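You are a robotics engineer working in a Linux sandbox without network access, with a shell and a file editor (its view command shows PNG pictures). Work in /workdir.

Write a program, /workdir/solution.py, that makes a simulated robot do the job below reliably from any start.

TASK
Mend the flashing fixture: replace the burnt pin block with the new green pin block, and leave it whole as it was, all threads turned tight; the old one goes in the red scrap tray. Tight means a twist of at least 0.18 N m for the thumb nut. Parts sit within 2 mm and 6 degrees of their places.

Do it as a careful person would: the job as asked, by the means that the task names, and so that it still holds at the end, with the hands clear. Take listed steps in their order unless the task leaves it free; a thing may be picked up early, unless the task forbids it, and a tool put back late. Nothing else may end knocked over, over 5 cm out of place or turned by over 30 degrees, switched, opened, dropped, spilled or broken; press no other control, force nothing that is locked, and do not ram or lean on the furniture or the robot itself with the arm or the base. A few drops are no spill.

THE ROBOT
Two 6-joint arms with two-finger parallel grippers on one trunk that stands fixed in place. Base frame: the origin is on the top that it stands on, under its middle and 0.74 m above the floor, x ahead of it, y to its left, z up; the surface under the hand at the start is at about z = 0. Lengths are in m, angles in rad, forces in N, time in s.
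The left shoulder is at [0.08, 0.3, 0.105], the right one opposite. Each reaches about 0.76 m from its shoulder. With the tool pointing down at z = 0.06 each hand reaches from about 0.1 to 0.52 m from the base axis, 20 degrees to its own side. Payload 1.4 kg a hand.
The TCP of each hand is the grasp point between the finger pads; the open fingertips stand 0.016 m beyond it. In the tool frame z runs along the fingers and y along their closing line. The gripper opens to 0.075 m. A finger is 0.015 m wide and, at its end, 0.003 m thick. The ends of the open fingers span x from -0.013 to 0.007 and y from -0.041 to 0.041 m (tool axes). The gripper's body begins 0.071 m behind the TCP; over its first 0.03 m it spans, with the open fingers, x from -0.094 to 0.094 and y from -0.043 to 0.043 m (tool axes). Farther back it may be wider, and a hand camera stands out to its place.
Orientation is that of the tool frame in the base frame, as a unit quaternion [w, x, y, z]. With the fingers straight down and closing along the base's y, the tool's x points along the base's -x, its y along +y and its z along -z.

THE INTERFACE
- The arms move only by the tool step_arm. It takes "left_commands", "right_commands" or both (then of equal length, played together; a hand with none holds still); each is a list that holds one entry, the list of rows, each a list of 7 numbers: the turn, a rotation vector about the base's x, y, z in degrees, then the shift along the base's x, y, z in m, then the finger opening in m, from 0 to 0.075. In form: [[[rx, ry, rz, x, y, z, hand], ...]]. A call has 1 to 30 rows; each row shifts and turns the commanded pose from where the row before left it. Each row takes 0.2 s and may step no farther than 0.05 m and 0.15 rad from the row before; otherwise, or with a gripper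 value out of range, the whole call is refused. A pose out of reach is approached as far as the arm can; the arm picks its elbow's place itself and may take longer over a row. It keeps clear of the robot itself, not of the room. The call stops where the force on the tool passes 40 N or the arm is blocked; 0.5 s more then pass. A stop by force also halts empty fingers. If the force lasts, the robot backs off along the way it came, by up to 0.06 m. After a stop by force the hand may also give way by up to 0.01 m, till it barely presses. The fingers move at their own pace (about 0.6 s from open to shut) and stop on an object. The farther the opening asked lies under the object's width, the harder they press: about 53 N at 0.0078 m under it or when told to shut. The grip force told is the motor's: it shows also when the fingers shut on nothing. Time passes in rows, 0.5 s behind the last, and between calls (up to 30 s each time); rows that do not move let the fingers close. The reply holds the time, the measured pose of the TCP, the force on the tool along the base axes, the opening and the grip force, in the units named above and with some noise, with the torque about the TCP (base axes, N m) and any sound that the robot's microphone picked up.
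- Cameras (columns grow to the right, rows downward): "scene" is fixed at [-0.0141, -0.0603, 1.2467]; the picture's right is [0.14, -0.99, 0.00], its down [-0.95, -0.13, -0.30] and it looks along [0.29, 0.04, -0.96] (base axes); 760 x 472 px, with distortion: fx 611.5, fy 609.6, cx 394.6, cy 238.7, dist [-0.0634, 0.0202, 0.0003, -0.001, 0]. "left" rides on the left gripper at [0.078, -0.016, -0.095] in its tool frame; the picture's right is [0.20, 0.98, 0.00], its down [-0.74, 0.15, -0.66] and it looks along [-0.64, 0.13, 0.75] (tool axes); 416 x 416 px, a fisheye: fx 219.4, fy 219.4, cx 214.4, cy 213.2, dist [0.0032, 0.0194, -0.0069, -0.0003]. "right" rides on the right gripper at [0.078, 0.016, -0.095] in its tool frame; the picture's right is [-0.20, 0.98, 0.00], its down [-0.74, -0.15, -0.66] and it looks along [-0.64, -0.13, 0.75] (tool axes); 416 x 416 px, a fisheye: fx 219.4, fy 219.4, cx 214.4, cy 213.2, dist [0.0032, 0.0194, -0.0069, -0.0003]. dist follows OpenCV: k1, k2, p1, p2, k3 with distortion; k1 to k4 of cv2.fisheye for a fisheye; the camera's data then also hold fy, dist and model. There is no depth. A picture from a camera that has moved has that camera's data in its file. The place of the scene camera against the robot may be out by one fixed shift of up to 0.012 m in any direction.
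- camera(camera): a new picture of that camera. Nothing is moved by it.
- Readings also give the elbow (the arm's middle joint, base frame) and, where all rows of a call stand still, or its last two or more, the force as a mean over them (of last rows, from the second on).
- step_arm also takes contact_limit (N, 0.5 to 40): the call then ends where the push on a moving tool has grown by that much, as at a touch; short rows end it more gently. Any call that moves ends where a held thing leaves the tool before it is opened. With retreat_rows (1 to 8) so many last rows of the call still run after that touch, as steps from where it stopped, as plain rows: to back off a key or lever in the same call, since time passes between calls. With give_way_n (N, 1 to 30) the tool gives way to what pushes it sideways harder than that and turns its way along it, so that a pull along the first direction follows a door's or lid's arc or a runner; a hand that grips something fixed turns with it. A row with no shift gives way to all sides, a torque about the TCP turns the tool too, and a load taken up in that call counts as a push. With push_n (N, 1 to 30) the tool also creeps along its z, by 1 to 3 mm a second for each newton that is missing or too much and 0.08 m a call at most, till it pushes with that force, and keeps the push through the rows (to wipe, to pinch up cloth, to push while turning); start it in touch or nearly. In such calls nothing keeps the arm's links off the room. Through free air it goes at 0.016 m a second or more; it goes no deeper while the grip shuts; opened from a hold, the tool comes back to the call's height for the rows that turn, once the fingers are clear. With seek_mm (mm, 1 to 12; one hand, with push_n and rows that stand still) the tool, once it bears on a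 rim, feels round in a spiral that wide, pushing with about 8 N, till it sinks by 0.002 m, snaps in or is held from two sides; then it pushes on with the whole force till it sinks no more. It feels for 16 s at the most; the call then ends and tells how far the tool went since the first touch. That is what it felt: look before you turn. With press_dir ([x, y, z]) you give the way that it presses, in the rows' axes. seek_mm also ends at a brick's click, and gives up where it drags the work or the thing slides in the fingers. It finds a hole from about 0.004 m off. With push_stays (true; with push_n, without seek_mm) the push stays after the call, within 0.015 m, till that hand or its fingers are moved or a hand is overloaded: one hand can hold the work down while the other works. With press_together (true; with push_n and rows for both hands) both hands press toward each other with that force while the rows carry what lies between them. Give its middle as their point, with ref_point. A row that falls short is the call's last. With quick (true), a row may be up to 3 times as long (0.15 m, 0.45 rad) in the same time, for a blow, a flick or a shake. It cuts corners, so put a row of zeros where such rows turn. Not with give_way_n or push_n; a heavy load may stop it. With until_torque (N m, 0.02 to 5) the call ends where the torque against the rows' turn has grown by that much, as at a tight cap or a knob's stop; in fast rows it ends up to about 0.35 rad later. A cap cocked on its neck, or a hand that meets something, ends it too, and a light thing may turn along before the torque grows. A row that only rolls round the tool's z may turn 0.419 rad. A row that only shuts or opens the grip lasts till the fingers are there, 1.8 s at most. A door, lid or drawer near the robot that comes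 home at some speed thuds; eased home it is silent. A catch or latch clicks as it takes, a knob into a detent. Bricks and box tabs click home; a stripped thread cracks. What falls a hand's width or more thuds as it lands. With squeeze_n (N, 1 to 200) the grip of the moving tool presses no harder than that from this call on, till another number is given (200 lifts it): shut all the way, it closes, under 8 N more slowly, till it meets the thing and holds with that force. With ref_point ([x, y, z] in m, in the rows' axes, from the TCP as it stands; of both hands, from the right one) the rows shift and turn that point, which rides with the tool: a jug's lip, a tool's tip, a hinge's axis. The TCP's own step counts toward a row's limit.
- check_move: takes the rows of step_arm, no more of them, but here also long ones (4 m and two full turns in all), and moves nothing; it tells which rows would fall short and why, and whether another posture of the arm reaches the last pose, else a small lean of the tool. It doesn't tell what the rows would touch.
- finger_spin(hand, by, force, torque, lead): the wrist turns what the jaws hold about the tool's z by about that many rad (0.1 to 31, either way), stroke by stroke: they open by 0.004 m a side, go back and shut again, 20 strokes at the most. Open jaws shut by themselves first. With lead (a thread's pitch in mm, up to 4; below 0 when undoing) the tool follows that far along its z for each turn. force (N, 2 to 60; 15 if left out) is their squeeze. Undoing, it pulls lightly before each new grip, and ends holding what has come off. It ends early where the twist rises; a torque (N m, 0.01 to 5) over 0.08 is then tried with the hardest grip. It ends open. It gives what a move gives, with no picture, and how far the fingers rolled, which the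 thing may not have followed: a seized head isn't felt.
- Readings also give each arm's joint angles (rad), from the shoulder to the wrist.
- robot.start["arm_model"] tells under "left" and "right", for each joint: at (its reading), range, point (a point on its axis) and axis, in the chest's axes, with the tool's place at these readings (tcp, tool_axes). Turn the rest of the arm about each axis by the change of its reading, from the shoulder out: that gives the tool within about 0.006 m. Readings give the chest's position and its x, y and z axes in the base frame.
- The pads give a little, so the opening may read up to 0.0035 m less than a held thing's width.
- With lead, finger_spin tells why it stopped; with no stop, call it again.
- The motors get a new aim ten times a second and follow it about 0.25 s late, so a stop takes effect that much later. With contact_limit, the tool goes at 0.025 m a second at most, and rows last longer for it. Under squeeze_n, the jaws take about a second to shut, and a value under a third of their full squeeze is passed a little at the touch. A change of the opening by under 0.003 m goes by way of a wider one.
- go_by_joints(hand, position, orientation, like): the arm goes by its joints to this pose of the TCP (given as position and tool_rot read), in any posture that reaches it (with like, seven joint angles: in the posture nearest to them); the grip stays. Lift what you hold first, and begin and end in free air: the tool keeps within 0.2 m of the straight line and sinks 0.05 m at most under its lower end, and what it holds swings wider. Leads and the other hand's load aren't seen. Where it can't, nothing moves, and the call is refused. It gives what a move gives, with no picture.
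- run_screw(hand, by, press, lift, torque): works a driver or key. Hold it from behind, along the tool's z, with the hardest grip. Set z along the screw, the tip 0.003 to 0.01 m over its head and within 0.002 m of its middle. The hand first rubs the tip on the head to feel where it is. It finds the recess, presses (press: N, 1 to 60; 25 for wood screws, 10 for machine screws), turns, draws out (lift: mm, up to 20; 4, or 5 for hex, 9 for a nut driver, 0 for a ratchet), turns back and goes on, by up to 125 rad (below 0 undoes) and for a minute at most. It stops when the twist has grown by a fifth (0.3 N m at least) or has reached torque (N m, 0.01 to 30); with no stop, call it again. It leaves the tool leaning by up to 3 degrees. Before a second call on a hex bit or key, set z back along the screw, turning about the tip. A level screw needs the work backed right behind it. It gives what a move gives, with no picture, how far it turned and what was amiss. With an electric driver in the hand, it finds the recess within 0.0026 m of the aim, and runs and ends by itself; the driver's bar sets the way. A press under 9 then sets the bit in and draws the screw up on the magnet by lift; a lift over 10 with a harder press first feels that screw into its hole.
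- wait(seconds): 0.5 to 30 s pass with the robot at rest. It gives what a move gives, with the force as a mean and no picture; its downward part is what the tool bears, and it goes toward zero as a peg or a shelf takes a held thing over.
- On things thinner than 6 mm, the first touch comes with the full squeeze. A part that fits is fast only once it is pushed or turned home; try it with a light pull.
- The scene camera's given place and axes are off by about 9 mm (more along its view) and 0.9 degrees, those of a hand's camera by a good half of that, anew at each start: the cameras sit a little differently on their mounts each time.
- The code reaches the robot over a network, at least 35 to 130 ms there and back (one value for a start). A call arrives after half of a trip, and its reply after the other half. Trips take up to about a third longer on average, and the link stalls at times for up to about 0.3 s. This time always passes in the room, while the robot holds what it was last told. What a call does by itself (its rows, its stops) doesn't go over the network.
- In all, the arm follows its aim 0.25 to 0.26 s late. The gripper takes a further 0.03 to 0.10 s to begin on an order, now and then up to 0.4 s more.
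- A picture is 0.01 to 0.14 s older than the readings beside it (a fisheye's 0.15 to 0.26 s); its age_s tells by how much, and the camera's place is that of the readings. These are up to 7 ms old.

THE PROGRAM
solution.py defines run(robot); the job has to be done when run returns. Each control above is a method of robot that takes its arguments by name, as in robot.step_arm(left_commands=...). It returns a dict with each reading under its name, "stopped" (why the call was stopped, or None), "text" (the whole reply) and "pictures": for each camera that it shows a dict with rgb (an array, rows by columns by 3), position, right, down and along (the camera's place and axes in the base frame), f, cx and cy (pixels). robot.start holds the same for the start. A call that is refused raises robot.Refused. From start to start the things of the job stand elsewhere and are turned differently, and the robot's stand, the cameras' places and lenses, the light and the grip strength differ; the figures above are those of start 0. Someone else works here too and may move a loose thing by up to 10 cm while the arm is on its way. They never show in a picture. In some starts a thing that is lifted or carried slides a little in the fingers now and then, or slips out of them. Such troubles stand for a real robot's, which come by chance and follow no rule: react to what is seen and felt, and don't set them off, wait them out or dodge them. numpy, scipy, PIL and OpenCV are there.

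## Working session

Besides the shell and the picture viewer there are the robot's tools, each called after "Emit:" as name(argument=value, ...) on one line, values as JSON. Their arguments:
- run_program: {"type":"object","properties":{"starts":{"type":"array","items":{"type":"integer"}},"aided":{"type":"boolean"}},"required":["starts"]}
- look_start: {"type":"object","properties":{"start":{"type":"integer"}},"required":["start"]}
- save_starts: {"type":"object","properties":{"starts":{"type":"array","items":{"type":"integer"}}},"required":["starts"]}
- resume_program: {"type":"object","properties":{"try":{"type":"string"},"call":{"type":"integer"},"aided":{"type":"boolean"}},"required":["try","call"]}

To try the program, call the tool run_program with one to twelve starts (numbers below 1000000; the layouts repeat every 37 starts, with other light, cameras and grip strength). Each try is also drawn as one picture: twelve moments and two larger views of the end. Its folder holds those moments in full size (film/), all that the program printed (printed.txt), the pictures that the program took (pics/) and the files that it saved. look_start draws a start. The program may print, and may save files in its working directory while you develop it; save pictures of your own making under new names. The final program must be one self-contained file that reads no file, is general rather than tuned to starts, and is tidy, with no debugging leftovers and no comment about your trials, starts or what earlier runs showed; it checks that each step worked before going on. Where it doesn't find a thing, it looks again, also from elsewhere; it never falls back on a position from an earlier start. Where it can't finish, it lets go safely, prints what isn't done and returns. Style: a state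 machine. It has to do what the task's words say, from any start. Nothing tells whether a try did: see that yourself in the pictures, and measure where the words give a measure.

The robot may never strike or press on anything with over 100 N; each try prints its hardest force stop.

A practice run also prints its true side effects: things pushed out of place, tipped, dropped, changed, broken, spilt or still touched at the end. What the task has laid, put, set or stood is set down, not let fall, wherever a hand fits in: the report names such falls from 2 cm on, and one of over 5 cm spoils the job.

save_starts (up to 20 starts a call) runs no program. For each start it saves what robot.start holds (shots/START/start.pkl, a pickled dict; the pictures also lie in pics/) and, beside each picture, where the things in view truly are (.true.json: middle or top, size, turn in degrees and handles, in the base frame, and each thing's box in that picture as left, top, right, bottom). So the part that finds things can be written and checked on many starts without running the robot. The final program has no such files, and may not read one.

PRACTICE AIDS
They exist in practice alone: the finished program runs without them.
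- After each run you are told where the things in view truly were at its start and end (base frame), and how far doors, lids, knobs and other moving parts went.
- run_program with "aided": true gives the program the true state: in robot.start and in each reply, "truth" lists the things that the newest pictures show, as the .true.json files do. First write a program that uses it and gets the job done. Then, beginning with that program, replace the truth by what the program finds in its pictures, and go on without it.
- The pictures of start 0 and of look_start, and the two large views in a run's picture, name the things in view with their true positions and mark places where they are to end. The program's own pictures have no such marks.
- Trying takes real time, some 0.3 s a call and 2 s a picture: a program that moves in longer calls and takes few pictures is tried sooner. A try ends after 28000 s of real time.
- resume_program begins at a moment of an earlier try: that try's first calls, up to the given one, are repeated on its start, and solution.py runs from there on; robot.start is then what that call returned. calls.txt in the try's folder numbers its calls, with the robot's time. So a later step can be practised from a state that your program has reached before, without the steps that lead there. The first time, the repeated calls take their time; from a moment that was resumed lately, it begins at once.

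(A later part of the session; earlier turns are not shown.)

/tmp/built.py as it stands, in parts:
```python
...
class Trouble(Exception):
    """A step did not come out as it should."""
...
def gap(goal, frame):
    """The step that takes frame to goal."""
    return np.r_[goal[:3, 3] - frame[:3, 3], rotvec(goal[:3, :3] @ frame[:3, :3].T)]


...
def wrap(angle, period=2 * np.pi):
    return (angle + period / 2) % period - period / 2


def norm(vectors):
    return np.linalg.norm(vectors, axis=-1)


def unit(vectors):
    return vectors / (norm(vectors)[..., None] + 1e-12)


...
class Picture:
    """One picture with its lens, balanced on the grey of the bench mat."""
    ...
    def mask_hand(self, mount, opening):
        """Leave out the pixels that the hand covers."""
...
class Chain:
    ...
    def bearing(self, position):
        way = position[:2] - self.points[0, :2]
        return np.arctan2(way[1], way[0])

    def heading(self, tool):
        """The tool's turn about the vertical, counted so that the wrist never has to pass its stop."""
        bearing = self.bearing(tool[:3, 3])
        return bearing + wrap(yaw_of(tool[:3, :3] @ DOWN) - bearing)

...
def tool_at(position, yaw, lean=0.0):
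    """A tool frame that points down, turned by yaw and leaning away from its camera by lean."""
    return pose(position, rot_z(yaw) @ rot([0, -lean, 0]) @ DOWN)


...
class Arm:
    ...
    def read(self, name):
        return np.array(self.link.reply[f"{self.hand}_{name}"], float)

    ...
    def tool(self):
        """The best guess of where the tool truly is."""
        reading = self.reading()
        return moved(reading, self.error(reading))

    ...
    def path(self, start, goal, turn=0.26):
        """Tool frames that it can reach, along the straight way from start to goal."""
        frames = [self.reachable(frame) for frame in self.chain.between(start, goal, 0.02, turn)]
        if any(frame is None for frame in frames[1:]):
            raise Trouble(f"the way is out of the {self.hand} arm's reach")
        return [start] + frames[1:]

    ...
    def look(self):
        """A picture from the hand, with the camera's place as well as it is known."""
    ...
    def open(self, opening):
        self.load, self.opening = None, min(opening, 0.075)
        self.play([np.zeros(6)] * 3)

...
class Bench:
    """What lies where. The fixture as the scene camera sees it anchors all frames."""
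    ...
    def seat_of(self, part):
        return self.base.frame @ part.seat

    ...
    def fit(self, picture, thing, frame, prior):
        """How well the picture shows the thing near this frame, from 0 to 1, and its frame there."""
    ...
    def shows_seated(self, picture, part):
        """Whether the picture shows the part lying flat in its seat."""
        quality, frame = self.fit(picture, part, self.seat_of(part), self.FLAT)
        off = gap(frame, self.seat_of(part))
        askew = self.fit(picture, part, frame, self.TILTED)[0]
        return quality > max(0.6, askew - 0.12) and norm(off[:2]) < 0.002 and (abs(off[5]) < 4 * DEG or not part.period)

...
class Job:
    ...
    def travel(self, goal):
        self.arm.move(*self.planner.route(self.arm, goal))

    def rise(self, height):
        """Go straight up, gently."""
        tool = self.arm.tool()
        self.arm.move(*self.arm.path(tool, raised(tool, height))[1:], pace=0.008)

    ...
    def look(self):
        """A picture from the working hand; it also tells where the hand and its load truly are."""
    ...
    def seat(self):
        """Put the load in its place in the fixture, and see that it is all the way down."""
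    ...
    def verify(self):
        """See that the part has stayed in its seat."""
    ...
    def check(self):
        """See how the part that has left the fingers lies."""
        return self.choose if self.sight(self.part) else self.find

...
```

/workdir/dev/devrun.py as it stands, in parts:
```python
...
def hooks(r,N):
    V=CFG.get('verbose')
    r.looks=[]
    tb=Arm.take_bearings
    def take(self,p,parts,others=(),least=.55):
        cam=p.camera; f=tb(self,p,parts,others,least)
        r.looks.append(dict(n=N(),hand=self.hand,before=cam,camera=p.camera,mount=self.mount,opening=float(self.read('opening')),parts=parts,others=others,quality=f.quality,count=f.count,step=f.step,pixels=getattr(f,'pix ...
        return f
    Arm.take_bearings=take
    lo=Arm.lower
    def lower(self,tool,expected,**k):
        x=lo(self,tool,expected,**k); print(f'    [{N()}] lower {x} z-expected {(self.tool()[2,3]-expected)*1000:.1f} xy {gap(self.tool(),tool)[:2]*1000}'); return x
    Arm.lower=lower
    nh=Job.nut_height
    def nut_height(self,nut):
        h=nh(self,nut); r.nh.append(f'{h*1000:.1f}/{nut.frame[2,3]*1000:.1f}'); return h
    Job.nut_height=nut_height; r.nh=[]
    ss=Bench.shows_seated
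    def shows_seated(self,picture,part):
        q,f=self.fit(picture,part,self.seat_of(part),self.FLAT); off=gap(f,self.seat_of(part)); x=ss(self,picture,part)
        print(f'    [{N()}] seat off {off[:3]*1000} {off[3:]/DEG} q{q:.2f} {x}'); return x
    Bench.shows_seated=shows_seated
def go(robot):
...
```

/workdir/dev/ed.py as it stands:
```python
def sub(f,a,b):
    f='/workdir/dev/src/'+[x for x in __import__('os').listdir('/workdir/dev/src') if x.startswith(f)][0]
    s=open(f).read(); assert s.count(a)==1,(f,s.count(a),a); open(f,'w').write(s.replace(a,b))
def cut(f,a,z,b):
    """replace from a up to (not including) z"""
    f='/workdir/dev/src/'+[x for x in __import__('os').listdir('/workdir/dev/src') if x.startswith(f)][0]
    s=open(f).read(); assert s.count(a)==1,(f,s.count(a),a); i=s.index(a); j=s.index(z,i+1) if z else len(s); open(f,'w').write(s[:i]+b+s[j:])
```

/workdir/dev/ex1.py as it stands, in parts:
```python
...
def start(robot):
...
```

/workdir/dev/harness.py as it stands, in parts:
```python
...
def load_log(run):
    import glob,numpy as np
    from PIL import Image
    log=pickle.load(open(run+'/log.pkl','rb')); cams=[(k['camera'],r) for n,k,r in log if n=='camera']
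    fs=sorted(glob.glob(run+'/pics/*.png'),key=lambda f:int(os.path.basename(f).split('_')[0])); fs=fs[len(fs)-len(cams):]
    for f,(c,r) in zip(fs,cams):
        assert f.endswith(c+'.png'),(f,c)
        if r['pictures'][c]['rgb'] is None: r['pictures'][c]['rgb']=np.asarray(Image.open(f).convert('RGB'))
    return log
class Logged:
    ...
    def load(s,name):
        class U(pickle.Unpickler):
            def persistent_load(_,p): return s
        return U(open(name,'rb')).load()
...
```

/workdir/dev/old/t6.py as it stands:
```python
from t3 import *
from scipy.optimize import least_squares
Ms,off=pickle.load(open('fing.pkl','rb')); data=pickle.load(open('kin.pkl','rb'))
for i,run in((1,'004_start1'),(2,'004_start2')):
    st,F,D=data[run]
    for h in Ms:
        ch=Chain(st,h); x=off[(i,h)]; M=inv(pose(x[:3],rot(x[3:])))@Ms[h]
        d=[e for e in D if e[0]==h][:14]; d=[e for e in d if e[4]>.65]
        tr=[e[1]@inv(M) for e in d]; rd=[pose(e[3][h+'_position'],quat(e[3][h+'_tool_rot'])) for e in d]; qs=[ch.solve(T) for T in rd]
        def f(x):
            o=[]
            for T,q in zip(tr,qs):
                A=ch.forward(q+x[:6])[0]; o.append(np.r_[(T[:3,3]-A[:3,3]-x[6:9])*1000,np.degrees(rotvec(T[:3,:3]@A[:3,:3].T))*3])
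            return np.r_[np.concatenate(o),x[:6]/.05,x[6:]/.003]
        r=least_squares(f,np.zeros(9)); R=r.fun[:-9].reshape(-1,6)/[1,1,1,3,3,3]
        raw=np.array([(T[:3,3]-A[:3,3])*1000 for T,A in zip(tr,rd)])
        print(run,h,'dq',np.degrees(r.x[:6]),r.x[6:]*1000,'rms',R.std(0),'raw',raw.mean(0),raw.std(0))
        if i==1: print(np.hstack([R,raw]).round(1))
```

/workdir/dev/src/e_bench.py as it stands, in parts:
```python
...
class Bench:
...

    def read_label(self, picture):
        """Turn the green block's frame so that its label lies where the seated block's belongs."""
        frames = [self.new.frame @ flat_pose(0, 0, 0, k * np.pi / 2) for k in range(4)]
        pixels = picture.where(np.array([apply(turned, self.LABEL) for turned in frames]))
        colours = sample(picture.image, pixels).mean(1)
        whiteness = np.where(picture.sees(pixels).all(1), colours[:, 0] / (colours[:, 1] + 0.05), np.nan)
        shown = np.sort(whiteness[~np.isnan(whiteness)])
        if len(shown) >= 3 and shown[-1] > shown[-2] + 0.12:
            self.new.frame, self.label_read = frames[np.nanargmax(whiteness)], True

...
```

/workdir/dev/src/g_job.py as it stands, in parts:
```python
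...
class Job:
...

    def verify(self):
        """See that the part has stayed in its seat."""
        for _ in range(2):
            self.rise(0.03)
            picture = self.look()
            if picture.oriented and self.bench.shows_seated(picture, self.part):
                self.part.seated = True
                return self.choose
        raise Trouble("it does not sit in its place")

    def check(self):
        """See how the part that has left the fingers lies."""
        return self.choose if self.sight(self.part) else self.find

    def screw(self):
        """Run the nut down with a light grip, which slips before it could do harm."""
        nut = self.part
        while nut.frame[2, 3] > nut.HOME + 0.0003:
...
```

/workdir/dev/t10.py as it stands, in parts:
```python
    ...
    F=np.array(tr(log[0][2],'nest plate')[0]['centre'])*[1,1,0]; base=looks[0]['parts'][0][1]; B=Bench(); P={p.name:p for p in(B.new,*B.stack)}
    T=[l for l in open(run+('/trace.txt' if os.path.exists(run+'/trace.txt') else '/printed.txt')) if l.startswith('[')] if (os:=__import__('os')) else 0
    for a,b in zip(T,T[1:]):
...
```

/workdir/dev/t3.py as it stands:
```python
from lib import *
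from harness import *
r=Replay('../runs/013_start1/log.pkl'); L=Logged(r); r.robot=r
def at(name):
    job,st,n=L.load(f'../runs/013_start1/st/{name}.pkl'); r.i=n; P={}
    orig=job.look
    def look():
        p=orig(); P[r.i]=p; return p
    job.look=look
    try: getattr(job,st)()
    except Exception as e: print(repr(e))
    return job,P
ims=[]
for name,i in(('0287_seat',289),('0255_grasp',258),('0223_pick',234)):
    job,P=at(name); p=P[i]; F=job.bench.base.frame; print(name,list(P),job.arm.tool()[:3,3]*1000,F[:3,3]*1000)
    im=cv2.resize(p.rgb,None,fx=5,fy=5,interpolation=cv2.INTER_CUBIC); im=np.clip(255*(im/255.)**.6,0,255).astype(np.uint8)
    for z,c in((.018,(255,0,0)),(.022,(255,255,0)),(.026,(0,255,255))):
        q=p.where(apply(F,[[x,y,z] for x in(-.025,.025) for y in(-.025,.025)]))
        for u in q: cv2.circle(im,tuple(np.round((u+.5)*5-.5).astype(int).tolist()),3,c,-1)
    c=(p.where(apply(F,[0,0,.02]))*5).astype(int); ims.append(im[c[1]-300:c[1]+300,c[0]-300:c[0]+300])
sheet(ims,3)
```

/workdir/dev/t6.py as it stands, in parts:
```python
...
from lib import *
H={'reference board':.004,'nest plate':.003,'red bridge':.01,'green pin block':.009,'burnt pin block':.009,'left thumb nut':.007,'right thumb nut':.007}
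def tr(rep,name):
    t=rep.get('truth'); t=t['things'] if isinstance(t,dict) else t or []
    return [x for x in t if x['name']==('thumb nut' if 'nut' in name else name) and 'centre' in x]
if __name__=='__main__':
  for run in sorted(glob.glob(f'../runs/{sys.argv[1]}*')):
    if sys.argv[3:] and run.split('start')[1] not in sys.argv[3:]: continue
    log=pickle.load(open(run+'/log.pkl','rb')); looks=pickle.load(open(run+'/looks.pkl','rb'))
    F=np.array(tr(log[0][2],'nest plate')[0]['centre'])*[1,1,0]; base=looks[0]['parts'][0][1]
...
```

```bash
cd /workdir/dev; ls /tmp/cases.pkl; cat t6.py | head -20; grep -n "green" ../runs/018_start17/trace.txt | head; cat > t13.py <<'E'
"""shows_seated offline on the pictures after seatings"""
from lib import *
import re
from harness import load_log
from t6 import tr
for run in sorted(glob.glob('../runs/'+sys.argv[1]+'*')):
    log=load_log(run); looks={L['n']:L for L in pickle.load(open(run+'/looks.pkl','rb'))}
    F=np.array(tr(log[0][2],'nest plate')[0]['centre'])*[1,1,0]; out=[]
    for l in open(run+'/trace.txt'):
        m=re.match(r'\s+\[(\d+)\] seat off',l)
        if not m: continue
        n=int(m.group(1)); L=looks[n]; _,k,rep=log[n]
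        b=Bench(); b.base.frame=L['parts'][0][1]
        p=Picture(rep['pictures'][k['camera']]); p.mask_hand(L['mount'],L['opening']); p.camera=L['camera']
        nxt=[x for x in open(run+'/trace.txt') if x.startswith('[') and ' seat ' in x and int(x[1:x.index(']')])<n][-1]
        part=[q for q in(b.new,*b.stack) if q.name in nxt][0]; old=part.shape
        b.things=lambda *x:[(s,f) for s,f in list(L['parts'])+list(L['others']) if not(len(s)==len(old) and s[0].hue==old[0].hue and norm(f[:2,3]-b.seat_of(part)[:2,3])<.02)]
        q,f=b.fit(p,part,b.seat_of(part),b.FLAT); q2,f2=b.fit(p,part,f,b.TILTED); ok=b.shows_seated(p,part)
        t=tr(rep,'thumb nut' if 'nut' in part.name else part.name); t=t and min(t,key=lambda x:norm(np.array(x['centre'])-F-part.seat[:3,3]))
        if not ok or q<.8 or q2>q+.05 or (t and t['tilt']>1): print(run[-7:],n,part.name,ok,round(q,2),round(q2,2),gap(f,b.seat_of(part))*[1e3,1e3,1e3,57,57,57],t and (((np.array(t['centre'])-F)*1000).round(1),t['yaw'],t['tilt']))
        out.append(ok)
    print(run[-7:],len(out),sum(out),flush=True)
E
timeout 560 python3 t13.py 018
```

```text
/tmp/cases.pkl
"""believed against true place of the load: t6.py RUN name starts"""
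from lib import *
H={'reference board':.004,'nest plate':.003,'red bridge':.01,'green pin block':.009,'burnt pin block':.009,'left thumb nut':.007,'right thumb nut':.007}
def tr(rep,name):
    t=rep.get('truth'); t=t['things'] if isinstance(t,dict) else t or []
    return [x for x in t if x['name']==('thumb nut' if 'nut' in name else name) and 'centre' in x]
if __name__=='__main__':
  for run in sorted(glob.glob(f'../runs/{sys.argv[1]}*')):
    if sys.argv[3:] and run.split('start')[1] not in sys.argv[3:]: continue
    log=pickle.load(open(run+'/log.pkl','rb')); looks=pickle.load(open(run+'/looks.pkl','rb'))
    F=np.array(tr(log[0][2],'nest plate')[0]['centre'])*[1,1,0]; base=looks[0]['parts'][0][1]
    o=[]
    for l in looks:
        if l['load'] and sys.argv[2] in l['load']:
            t=tr(log[l['n']][2],l['load'])
            if not t: continue
            b=inv(base)@l['tool']@l['hold']; c=apply(b,[0,0,H[l['load']]]); t=min(t,key=lambda x:norm(np.array(x['centre'])-F-c))
            e=(c-(np.array(t['centre'])-F))*1000
            if norm(c[:2])<.07 and l['n']>250: o.append(f"{l['n']}{l['hand'][0]} z{c[2]*1000:.0f} ({e[0]:.1f} {e[1]:.1f} {e[2]:.1f} {wrap(yaw_of(b)/DEG-90-t['yaw'],90):.1f})")
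    print(run[-7:],*o)
35:[206] pick l green pin block 404s/6s [173.0, 227.0, 9.0] y19.0 t0
36:[208] pick l green pin block 415s/21s [173.0, 227.0, 9.0] y19.0 t0
37:[221] grasp l green pin block 419s/8s [176.0, 226.0, 20.0] y19.0 t1
40:[224] seat l green pin block 472s/112s [300.0, 43.0, 30.0] y-89.0 t7
42:[256] verify l green pin block 473s/4s [300.0, 43.0, 30.0] y-89.0 t7
start13 256 green pin block True 0.79 0.89 [ 0.28  0.35  0.01 -0.01 -0.03  0.36] (array([ 0.,  0., 27.]), -90.0, 0)
start13 2 2
start14 240 green pin block True 0.86 0.92 [ 0.13  0.45  0.02  0.01 -0.01  0.41] (array([ 0.,  0., 27.]), -90.0, 0)
start14 330 reference board True 0.96 0.98 [ 1.58  0.16  0.01 -0.   -0.   -1.03] (array([ 1.,  0., 41.]), -90.0, 3)
start14 332 reference board True 0.98 0.99 [ 1.64  0.09  0.01 -0.01 -0.01 -0.3 ] (array([ 1.,  0., 41.]), -90.0, 3)
start14 370 reference board False 0.78 0.99 [ 4.1   0.23  0.01 -0.    0.   -2.83] (array([ 5.,  0., 42.]), -90.0, 4)
start14 372 reference board False 0.8 0.95 [ 4.06  0.29  0.01 -0.01  0.01 -2.26] (array([ 5.,  0., 42.]), -90.0, 4)
start14 6 4
start15 366 reference board False 0.81 0.98 [ 2.84  0.43 -0.    0.01 -0.   -0.65] (array([ 4.,  1., 42.]), -89.0, 4)
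start15 368 reference board False 0.84 0.98 [ 2.94  0.51  0.    0.01 -0.   -1.76] (array([ 4.,  1., 42.]), -89.0, 4)
start15 405 reference board False 0.86 0.99 [ 0.54 -1.18  0.01 -0.01 -0.    0.73] (array([ 1., -2., 41.]), -90.0, 3)
start15 478 left thumb nut True 0.9 0.97 [ 0.12  1.51  0.02 -0.02  0.01 -0.  ] (array([ 0., 56., 72.]), -87.0, 0)
start15 8 5
start16 281 green pin block True 0.76 0.86 [ 0.45  0.22  0.01 -0.01 -0.02  0.02] (array([ 0.,  0., 27.]), -90.0, 0)
start16 356 reference board True 0.89 0.94 [ 1.38  0.59  0.01 -0.   -0.01  2.66] (array([ 2.,  1., 41.]), -89.0, 3)
start16 358 reference board True 0.92 0.95 [ 1.47  0.53  0.   -0.   -0.01  2.73] (array([ 2.,  1., 41.]), -89.0, 3)
start16 8 8
start17 258 green pin block True 0.83 0.88 [ 0.87  0.4   0.    0.01 -0.   -2.08] (array([ 0.,  3., 30.]), -89.0, 7)
start17 1 1
start18 296 green pin block True 0.83 0.89 [ 0.53  0.43  0.01 -0.01 -0.03  0.4 ] (array([ 0.,  0., 27.]), -90.0, 0)
start18 378 reference board False 0.82 0.99 [ 1.53  1.07  0.01 -0.   -0.01 -4.22] (array([ 2.,  2., 41.]), -90.0, 3)
start18 380 reference board False 0.89 0.97 [ 1.61  1.21  0.01  0.   -0.01  0.94] (array([ 2.,  2., 41.]), -90.0, 3)
start18 427 reference board True 0.92 0.97 [ 1.14  0.13  0.01 -0.01 -0.02  1.29] (array([ 1.,  0., 41.]), -89.0, 3)
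start18 448 red bridge True 0.9 0.97 [-0.72  0.26 -0.02 -0.03 -0.02 -0.04] (array([ 0.,  0., 50.]), -90.0, 0)
start18 8 6
start19 6 6
start20 241 green pin block False 0.79 0.94 [ 0.31  0.3   0.02 -0.01 -0.03  0.14] (array([ 0.,  0., 27.]), -90.0, 0)
start20 6 5
start21 6 6
start22 6 6
start23 313 reference board False 0.93 0.95 [-0.05  0.26  0.01 -0.02 -0.01  5.34] (array([ 0.,  0., 41.]), -85.0, 0)
start23 6 5
start24 1 1
```

```bash
cd /workdir/dev; sed -n 37,48p ../runs/018_start17/trace.txt; python3 t6.py 018 green 17; python3 lv.py ../runs/018_start17 3 1.6 90,90,350,350 228 247 250 253 255 258 2>&1 | tail -2; cat lv.py; python3 - <<'E'
import pickle
print([L['n'] for L in pickle.load(open('/workdir/runs/018_start17/looks.pkl','rb')) if 220<L['n']<262])
E
```

```text
[221] grasp l green pin block 419s/8s [176.0, 226.0, 20.0] y19.0 t1
    [248] lower True z-expected 2.2 xy [-0.93  1.47]
    [254] lower True z-expected 0.3 xy [1.24 0.22]
[224] seat l green pin block 472s/112s [300.0, 43.0, 30.0] y-89.0 t7
    [258] seat off [-0.32  1.03 -0.  ] [-0.   -0.01  0.95] q0.71 True
[256] verify l green pin block 473s/4s [300.0, 43.0, 30.0] y-89.0 t7
[258] pick l nest plate 476s/8s [106.0, 15.0, 3.0] y-91.0 t0
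pick, nest plate: the left arm did not get through: out of reach
[260] pick l nest plate 480s/4s [106.0, 15.0, 3.0] y-91.0 t0
[261] recover l nest plate 483s/3s [106.0, 15.0, 3.0] y-91.0 t0
[263] check l nest plate 483s/2s [106.0, 15.0, 3.0] y-91.0 t0
pick, nest plate: the left arm did not get through: out of reach
start17 255l z29 (0.6 -0.5 -2.4 -0.7)
255 l q0.86/261 step [-0.37 -0.48  0.61] [-0.01 -0.03 -0.15] sig [0.2  0.17 0.22] z 45.4
258 l q0.89/315 step [ 0.2   0.12 -0.98] [ 0.04 -0.02  0.19] sig [0.33 0.26 0.31] z 72.8
"""lv.py RUN cols scale l,t,r,b calls... : bearings as fitted in the run"""
from lib import *
from harness import load_log
run=sorted(glob.glob(f'/workdir/runs/{sys.argv[1]}*'))[0]; log=load_log(run); looks=pickle.load(open(run+'/looks.pkl','rb'))
cols=int(sys.argv[2]); S=float(sys.argv[3]); l,t,r,b=[int(int(x)*S) for x in sys.argv[4].split(',')]; want=[]
for a in sys.argv[5:]:
    x=list(map(int,a.split('-'))); want+=range(x[0],x[-1]+1)
ims=[]
for L in looks:
    if L['n'] in want:
        n,k,rep=log[L['n']]; p=Picture(rep['pictures'][k['camera']]); f=type('F',(),dict(pixels=L['pixels'],met=L['met'])) if L['pixels'] is not None else None
        im=draw(p,[f],S)[t:b,l:r].copy(); cv2.putText(im,str(L['n']),(3,14),0,.5,(255,255,0),1); ims.append(im); s=np.sqrt(np.diag(L['doubt']))
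        print(L['n'],L['hand'][0],f"q{L['quality']:.2f}/{L['count']}",'step',L['step'][:3]*1000,L['step'][3:]/DEG,'sig',s[:3]*1000,'z',round(L['tool'][2,3]*1000,1))
sheet(ims,cols)
[224, 227, 230, 234, 239, 242, 249, 255, 258, 260, 260]
```

```bash
cd /workdir/dev; python3 lv.py 018_start17 3 1.8 70,70,350,330 234 239 242 249 255 258
```

```text
234 l q0.90/268 step [-0.16 -0.12 -1.03] [-0.06  0.05 -0.06] sig [0.22 0.16 0.23] z 49.0
239 l q0.89/272 step [-0.53 -1.54 -0.01] [-0.07  0.06 -0.08] sig [0.22 0.17 0.24] z 51.2
242 l q0.89/270 step [-0.26 -0.52  0.2 ] [-0.07  0.04 -0.19] sig [0.22 0.18 0.23] z 50.7
249 l q0.91/264 step [0.05 0.68 0.2 ] [ 0.09  0.01 -0.12] sig [0.2  0.17 0.23] z 47.1
255 l q0.86/261 step [-0.37 -0.48  0.61] [-0.01 -0.03 -0.15] sig [0.2  0.17 0.22] z 45.4
258 l q0.89/315 step [ 0.2   0.12 -0.98] [ 0.04 -0.02  0.19] sig [0.33 0.26 0.31] z 72.8
```

View /workdir/v/a.png

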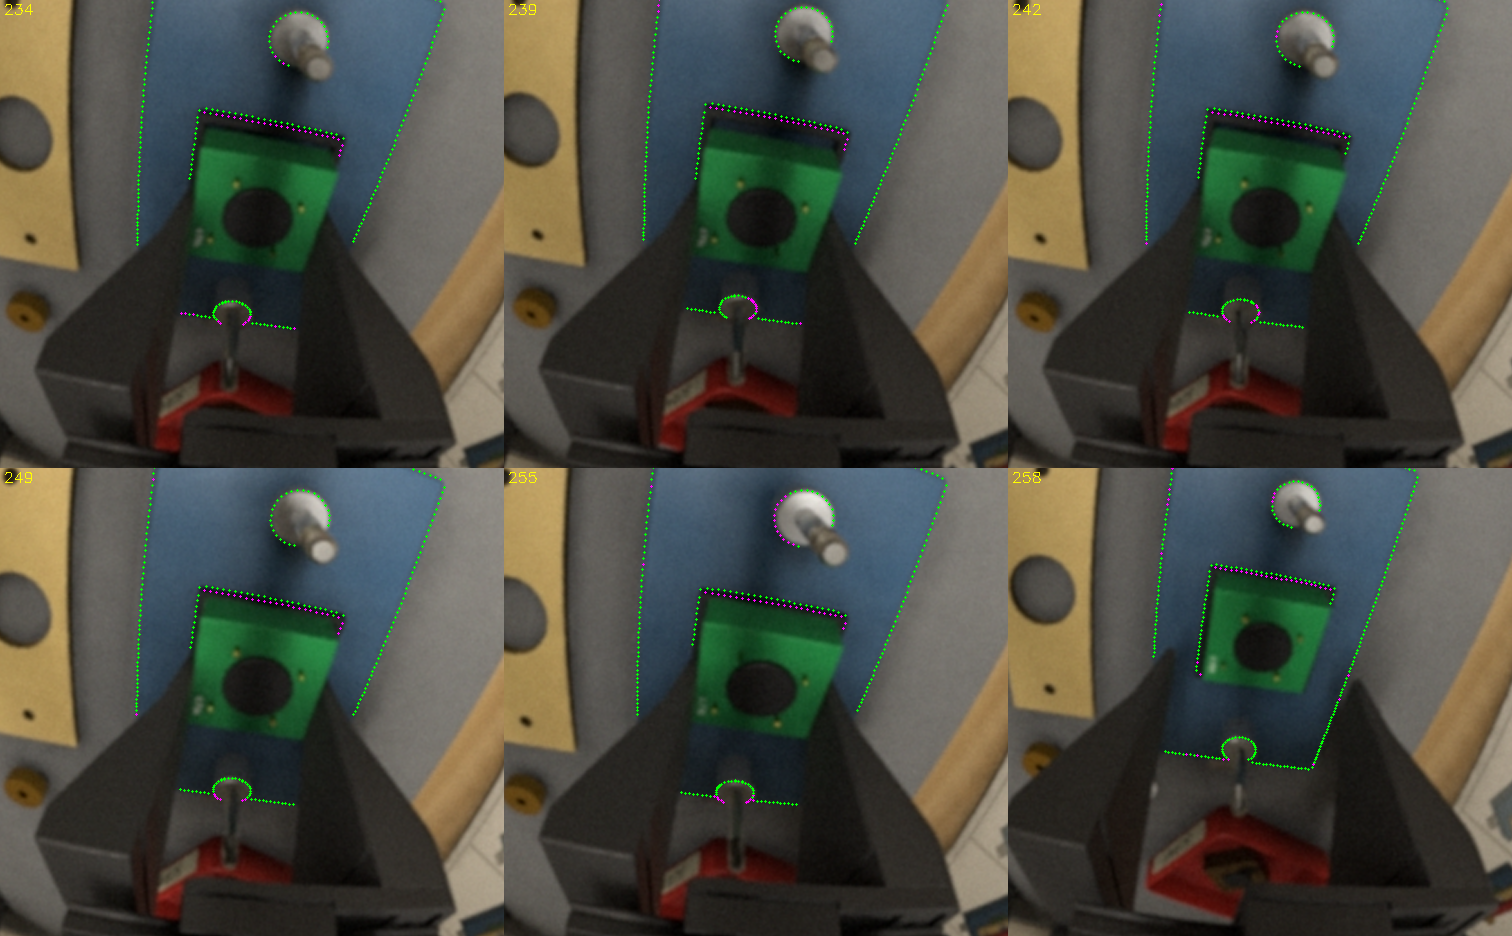

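```bash
cd /workdir/dev; cat > t14.py <<'E'
from lib import *
import re
for run in sorted(glob.glob('../runs/'+sys.argv[1]+'*')):
    log=pickle.load(open(run+'/log.pkl','rb')); L=open(run+'/trace.txt').read().split('\n'); o=[]
    for i,l in enumerate(L):
        m=re.match(r'\s+\[(\d+)\] lower (\w+) z-expected (\S+) xy \[\s*(\S+)\s+(\S+?)\s*\]',l)
        if not m or 'lower' in L[i-1]: continue
        nxt=[x for x in L[i:] if x.startswith('[')]
        if not nxt or ' seat ' not in nxt[0]: continue
        w=nxt[0].split(); hand='left' if w[2]=='l' else 'right'; n=int(m.group(1))
        p=np.array(log[n][2][hand+'_position']); r=unit(p[:2]-[.08,.3 if w[2]=='l' else -.3]); e=np.array([float(m.group(4)),float(m.group(5))])
        o.append(f"{w[2]}{w[4][:3]}({e@r:.1f} {e@[-r[1],r[0]]:.1f} z{m.group(3)})")
    print(run[-7:],*o)
E
python3 t14.py 018; python3 - <<'E'
import pickle,numpy as np
np.set_printoptions(precision=1,suppress=True,linewidth=200)
log=pickle.load(open('/workdir/runs/018_start17/log.pkl','rb'))
for n in range(231,250):
    name,k,r=log[n]
    rows=np.array(k['left_commands'][0]) if 'left_commands' in k else None
    print(n,name,'' if rows is None else (len(rows),rows[:,3:6].sum(0)*1000),k.get('contact_limit'),np.array(r['left_position'])*1000,np.array(r['left_wrist_force']),r.get('stopped'))
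E
```

```text
start13 lpin(0.0 -0.4 z-2.3) lpla(-0.8 0.3 z-2.9)
start14 rpin(0.1 -0.6 z-1.6) lpla(-0.6 0.2 z-2.5) lboa(-1.2 -0.7 z-2.1) lboa(-1.6 0.1 z-2.4)
start15 lpin(3.1 -0.2 z2.6) lpla(0.3 0.1 z-2.4) lboa(0.3 1.4 z-0.9) lboa(0.2 -0.7 z-2.0) lbri(-0.8 -0.3 z-1.9) lthu(0.4 0.4 z-1.0) rthu(-0.0 0.4 z-3.1)
start16 lpin(-0.4 1.1 z-1.5) rpla(-0.8 -1.3 z-2.5) rboa(1.6 0.7 z-1.8) rboa(-1.0 -0.1 z-2.8) rbri(-0.1 -0.1 z-2.5) lthu(-0.7 -1.5 z-3.1) rthu(-0.6 -0.8 z-3.0)
start17 lpin(-1.7 0.2 z2.2)
start18 lpin(-0.0 -0.3 z-1.7) rpla(0.1 0.3 z-2.7) rboa(-0.3 0.9 z-0.5) rboa(-0.4 -1.2 z-2.0) rbri(-0.3 0.3 z-0.8) lthu(-0.4 0.3 z-2.2) rthu(-0.0 2.1 z-1.6)
start19 lpin(0.2 0.8 z-2.0) lpla(-0.8 0.5 z20.5) lpla(-0.1 -0.5 z-2.2) lboa(0.9 0.1 z-1.8) lbri(0.2 -0.8 z-2.1) lthu(-1.4 -0.7 z-3.1) lthu(-0.3 -0.8 z-2.6)
start20 lpin(-0.0 -0.7 z-1.3) lpla(-0.0 0.3 z-2.1) rboa(0.4 0.4 z-2.3) lbri(-0.9 -0.9 z-2.3) lthu(-0.8 0.7 z-2.0) rthu(-1.0 -0.9 z-3.4)
start21 rpin(-0.0 -0.3 z-0.7) rpla(-0.5 -0.8 z20.4) rboa(-1.6 -0.2 z-1.9) rbri(-0.3 0.4 z-1.1) lthu(-1.3 1.0 z-2.5) lthu(0.6 -2.9 z-0.2)
start22 lpin(-0.2 0.2 z-0.9) lpla(0.3 0.1 z-2.1) rboa(0.1 -0.4 z-3.2) lbri(-0.2 0.3 z-0.7) lthu(-0.2 -0.3 z-2.1) rthu(-0.5 0.5 z-2.1)
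start23 rpin(0.0 0.3 z-0.4) lpla(0.2 0.5 z-2.2) lboa(-0.8 -0.1 z-2.1) lbri(0.0 -0.1 z-1.2) lthu(-0.0 0.2 z-0.8) rthu(-1.0 -1.1 z-2.4)
start24 rpin(0.3 0.0 z-0.9)
231 step_arm (1, array([-0.9,  0.7, -0.5])) None [291.   30.4  45.2] [ 2.5 -1.4  0.1] None
232 step_arm (1, array([0.2, 0. , 2. ])) None [291.5  30.2  46.6] [ 1.9 -2.7 -0.2] None
233 step_arm (1, array([-0.2,  0.1,  1.1])) None [291.3  30.2  47.7] [ 0.7 -1.6  0. ] NoneTraceback (most recent call last):
  File "<stdin>", line 7, in <module>
KeyError: 'left_position'
```

```bash
cd /workdir/dev; python3 - <<'E'
import pickle,numpy as np
np.set_printoptions(precision=1,suppress=True,linewidth=200)
for run,a,b,h in(('17',228,250,'left'),):
  log=pickle.load(open(f'/workdir/runs/018_start{run}/log.pkl','rb'))
  for n in range(a,b):
    name,k,r=log[n]
    if name=='camera': print(n,'look'); continue
    rows=np.array(k[h+'_commands'][0])
    print(n,len(rows),rows[:,3:6].sum(0)*1000,k.get('contact_limit'),np.array(r[h+'_position'])*1000,np.array(r[h+'_wrist_force']),r.get('stopped'),np.array(r[h+'_joint angles'])*1000)
E
```

```text
228 3 [ -1.   -2.9 -13. ] None [293.9  30.3  50.8] [-0.1  0.1  0.6] None [ 908.  459.    0. 1548. 1101. 1529. -606.]
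229 1 [-1.1 -0.2 -1.6] None [292.6  29.4  48.8] [ 0.1 -0.5  0.5] None [ 913.  461.    0. 1550. 1098. 1529. -609.]
230 look
231 1 [-0.9  0.7 -0.5] None [291.   30.4  45.2] [ 2.5 -1.4  0.1] None [ 915.  459.    0. 1569. 1082. 1531. -609.]
232 1 [0.2 0.  2. ] None [291.5  30.2  46.6] [ 1.9 -2.7 -0.2] None [ 915.  452.    0. 1574. 1079. 1531. -609.]
233 1 [-0.2  0.1  1.1] None [291.3  30.2  47.7] [ 0.7 -1.6  0. ] None [ 915.  449.    0. 1574. 1079. 1531. -611.]
234 look
235 1 [0.1 0.3 1.1] None [290.7  29.5  48.4] [ 1.4 -0.7 -1. ] None [ 918.  445.    0. 1574. 1079. 1532. -611.]
236 1 [0.5 0.8 0.6] None [291.9  28.3  50.3] [-0.8  1.6 -1.5] None [ 916.  447.    0. 1564. 1084. 1532. -613.]
237 1 [-0.4  1.6 -0.7] None [291.5  29.6  49.8] [ 1.  -1.5 -0.4] None [ 916.  447.    0. 1567. 1084. 1532. -613.]
238 1 [-0.1  0.7 -0.4] None [291.4  30.5  49.9] [-0.7  0.9 -1.5] None [ 915.  447.    0. 1567. 1087. 1532. -613.]
239 look
240 1 [ 0.4  1.2 -0.4] None [292.3  31.3  49.8] [-0.5 -0.4 -0.2] None [ 915.  447.    0. 1567. 1087. 1539. -611.]
241 1 [-0.2  0.6 -0.4] None [292.1  32.4  49.1] [-0.1 -0.6 -0.4] None [ 913.  447.    0. 1571. 1087. 1539. -611.]
242 look
243 10 [  0.4   0.3 -16.3] 4 [290.7  34.1  46.5] [-1.8  2.1 -0.5] stopped in row 5 (left hand): the force on the tool changed by as much as was asked; the commanded pose now lies on the row's line, as far along as the tool got [ 913.  449.    0. 1581. 1086. 1538. -613.]
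244 8 [  1.6  -1.6 -13.5] 4 [290.   33.5  46.5] [ 1.2 -0.1  4.5] stopped in row 4 (left hand): the force on the tool changed by as much as was asked; the commanded pose now lies on the row's line, as far along as the tool got [ 915.  449.    0. 1581. 1086. 1539. -609.]
245 8 [  2.3  -1.  -13.5] 7 [290.7  34.3  46.5] [-1.6  2.5 -0.9] stopped in row 3 (left hand): the force on the tool changed by as much as was asked; the commanded pose now lies on the row's line, as far along as the tool got [ 913.  443.    0. 1587. 1079. 1539. -609.]
246 8 [  1.6  -1.8 -13.5] 10 [290.9  33.3  45.6] [-0.2 -0.5  5. ] stopped in row 5 (left hand): the force on the tool changed by as much as was asked; the commanded pose now lies on the row's line, as far along as the tool got [ 915.  445.    0. 1587. 1073. 1543. -604.]
247 8 [  1.4  -0.8 -12.6] 10 [291.3  34.2  45.2] [-0.1  0.2  2.6] stopped in row 5 (left hand): the force on the tool changed by as much as was asked; the commanded pose now lies on the row's line, as far along as the tool got [ 913.  445.    0. 1588. 1073. 1545. -604.]
248 8 [  1.   -1.7 -12.2] 13 [291.3  34.1  45.2] [ 0.8 -0.7  4.1] stopped in row 7 (left hand): the force on the tool changed by as much as was asked; the commanded pose now lies on the row's line, as far along as the tool got [ 915.  445.    0. 1590. 1070. 1546. -600.]
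249 look
```

```bash
cd /workdir/dev; cat t10.py; python3 t10.py 018 board | cut -c1-260
```

```text
"""per seat: believed/true after lowering"""
from lib import *
from t6 import tr,H
import re
for run in sorted(glob.glob(f'../runs/{sys.argv[1]}*')):
    log=pickle.load(open(run+'/log.pkl','rb')); looks=pickle.load(open(run+'/looks.pkl','rb'))
    F=np.array(tr(log[0][2],'nest plate')[0]['centre'])*[1,1,0]; base=looks[0]['parts'][0][1]; B=Bench(); P={p.name:p for p in(B.new,*B.stack)}
    T=[l for l in open(run+('/trace.txt' if os.path.exists(run+'/trace.txt') else '/printed.txt')) if l.startswith('[')] if (os:=__import__('os')) else 0
    for a,b in zip(T,T[1:]):
        m=re.match(r'\[(\d+)\] seat (.) (.*?) \d+s/',a)
        if not m or sys.argv[2] not in m[3]: continue
        n0,n1=int(m[1]),int(re.match(r'\[(\d+)',b)[1]); name=m[3]; s=P[name].seat[:3,3]
        first=[i for i in range(n0,n1) if 'contact_limit' in log[i][1] and i>n0+2]
        if not first: continue
        L=[l for l in looks if n0<l['n']<=n1 and l['load']]; L=[l for l in L if l['n']<first[0]][-1:]+[l for l in L if l['n']>first[0]]; o=[]
        for l in L:
            c=apply(inv(base)@l['tool']@l['hold'],[0,0,H[name]]); t=min(tr(log[l['n']][2],name),key=lambda x:norm(np.array(x['centre'])-F-c)); e=(c-s-[0,0,H[name]])*1000; q=(np.array(t['centre'])-F-s-[0,0,H[name]])*1000
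            o.append(f"({e[0]:.1f} {e[1]:.1f} {e[2]:.1f}|{q[0]:.0f} {q[1]:.0f} {q[2]:.0f} t{t['tilt']})")
        t=min(tr(log[n1+2][2],name) or [t],key=lambda x:norm(np.array(x['centre'])-F-c)); q=(np.array(t['centre'])-F-s-[0,0,H[name]])*1000
        print(run[-2:],n0,m[2],name[:5],*o,f"-> {q[0]:.0f} {q[1]:.0f} {q[2]:.0f} y{t['yaw']:.0f} t{t['tilt']}")
14 303 l refer (-0.3 0.7 9.0|-1 1 9 t0) (-0.2 -0.5 -1.5|-1 1 0 t1) -> 1 0 0 y-90 t3
14 351 l refer (0.0 -0.8 6.6|1 0 7 t4) (-0.5 1.3 0.6|-1 2 2 t4) -> 5 0 1 y-90 t4
15 337 l refer (1.9 -2.3 8.8|2 -2 9 t0) (1.0 0.4 1.2|1 0 1 t3) -> 4 1 1 y-89 t4
15 390 l refer (-0.3 -0.0 6.7|0 -1 7 t1) (-0.5 -1.1 0.6|0 -1 1 t1) -> 1 -2 0 y-90 t3
16 344 r refer (-0.1 0.9 7.7|1 1 8 t0) (1.2 1.3 1.6|2 2 1 t2) -> 2 1 0 y-89 t3
16 377 r refer (-0.7 0.2 6.8|0 0 7 t1) (-0.4 0.0 -0.7|0 0 -1 t0) -> 1 0 0 y-88 t0
18 354 r refer (-0.6 0.1 7.6|0 1 7 t1) (-0.5 0.7 1.6|0 2 1 t1) -> 2 2 0 y-90 t3
18 402 r refer (-0.0 0.5 7.4|1 1 7 t3) (0.3 0.0 0.5|1 0 0 t2) -> 1 0 0 y-89 t3
19 327 l refer (-0.1 -0.8 7.2|0 0 7 t1) (0.5 -0.6 -0.5|1 0 0 t0) -> 1 0 0 y-88 t0
20 296 r refer (-0.3 0.7 7.2|0 1 7 t1) (0.3 0.9 0.7|0 1 1 t0) -> 1 1 0 y-89 t0
21 306 r refer (0.4 0.1 6.3|1 1 7 t1) (-0.2 -1.1 1.1|0 -1 2 t1) -> 0 0 0 y-90 t0
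22 319 r refer (-0.6 -1.0 7.2|-1 -1 7 t1) (-0.0 0.8 -0.4|-1 1 0 t1) -> 0 0 0 y-90 t0
23 290 l refer (-0.3 -0.3 7.9|0 -1 7 t1) (-0.5 0.4 0.4|0 1 0 t2) -> 0 0 0 y-85 t0
```

```bash
cd /workdir/dev; cat > /tmp/e4.py <<'E'
import sys; sys.path.insert(0,'/workdir/dev')
from ed import *
cut('e_','    def shows_seated(','    def read_label','''    def shows_seated(self, pictures, part):
        """Whether the pictures agree that the part lies in its seat; one that stands high seems to shift."""
        fits = [self.fit(picture, part, self.seat_of(part), self.FLAT) for picture in pictures]
        offs = np.array([gap(frame, self.seat_of(part)) for _, frame in fits])
        off = offs.mean(0)
        return (min(quality for quality, _ in fits) > 0.6 and norm(np.ptp(offs[:, :2], axis=0)) < 0.0016
                and norm(off[:2]) < 0.002 and (abs(off[5]) < 4 * DEG or not part.period))

''')
cut('g_','    def verify(self):','    def check(self):','''    def verify(self):
        """See from two sides that the part has stayed in its seat."""
        arm, part, pictures = self.arm, self.part, []
        self.rise(0.03)
        place = np.r_[part.frame[:2, 3], 0.1]
        turn = wrap(arm.chain.heading(arm.tool()) - arm.chain.bearing(place))
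        for swing in (None, 100, 180, 50):
            if swing:
                self.travel(tool_at(place, arm.chain.bearing(place) + turn - np.sign(turn) * swing * DEG))
            picture = self.look()
            pictures += [picture] * bool(picture.oriented)
            if len(pictures) > 1 and self.bench.shows_seated(pictures[-2:], part):
                part.seated = True
                return self.choose
        raise Trouble("it does not sit in its place")

''')
E
python3 /tmp/e4.py; python3 - <<'E'
s=open('/workdir/dev/devrun.py').read()
a=s.index("    def shows_seated(self,picture,part):"); b=s.index("    Bench.shows_seated=")
s=s[:a]+'''    def shows_seated(self,pictures,part):
        x=ss(self,pictures,part); o=[]
        for picture in pictures:
            q,f=self.fit(picture,part,self.seat_of(part),self.FLAT); off=gap(f,self.seat_of(part)); o.append(f'{off[:2]*1000} {off[5]/DEG:.1f} q{q:.2f}')
        print(f'    [{N()}] seat off',*o,x); return x
'''+s[b:]
open('/workdir/dev/devrun.py','w').write(s)
E
python3 -c "import devrun"; python3 - <<'E'
import pickle
s=pickle.load(open('/workdir/shots/0/start.pkl','rb'))
print(s['arm_model']['left']['range'])
E
```

```text
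[[-2.58309, 3.01942], [-1.53589, 2.05949], [0.0, 0.0], [0.03491, 3.05433], [-1.53589, 1.53589], [0.03491, 3.10669], [-2.05949, 2.05949]]
```

```bash
cd /workdir/dev; cat > /tmp/e5.py <<'E'
import sys; sys.path.insert(0,'/workdir/dev')
from ed import *
cut('g_','    def verify(self):','    def check(self):','''    def verify(self):
        """See from two sides that the part has stayed in its seat."""
        arm, part = self.arm, self.part
        self.rise(0.03)
        before, place = self.look(), np.r_[part.frame[:2, 3], 0.1]
        bearing = arm.chain.bearing(place)
        turn = wrap(arm.chain.heading(arm.tool()) - bearing)
        for swing in (100, 10, 90):
            self.travel(tool_at(place, bearing + turn - np.copysign(swing * DEG, turn)))
            picture = self.look()
            if before.oriented and picture.oriented and self.bench.shows_seated([before, picture], part):
                part.seated = True
                return self.choose
            before = picture
        raise Trouble("it does not sit in its place")

''')
E
python3 /tmp/e5.py; python3 -c "import devrun"; cp -r src src_bak4
```

```text
(no output)
```

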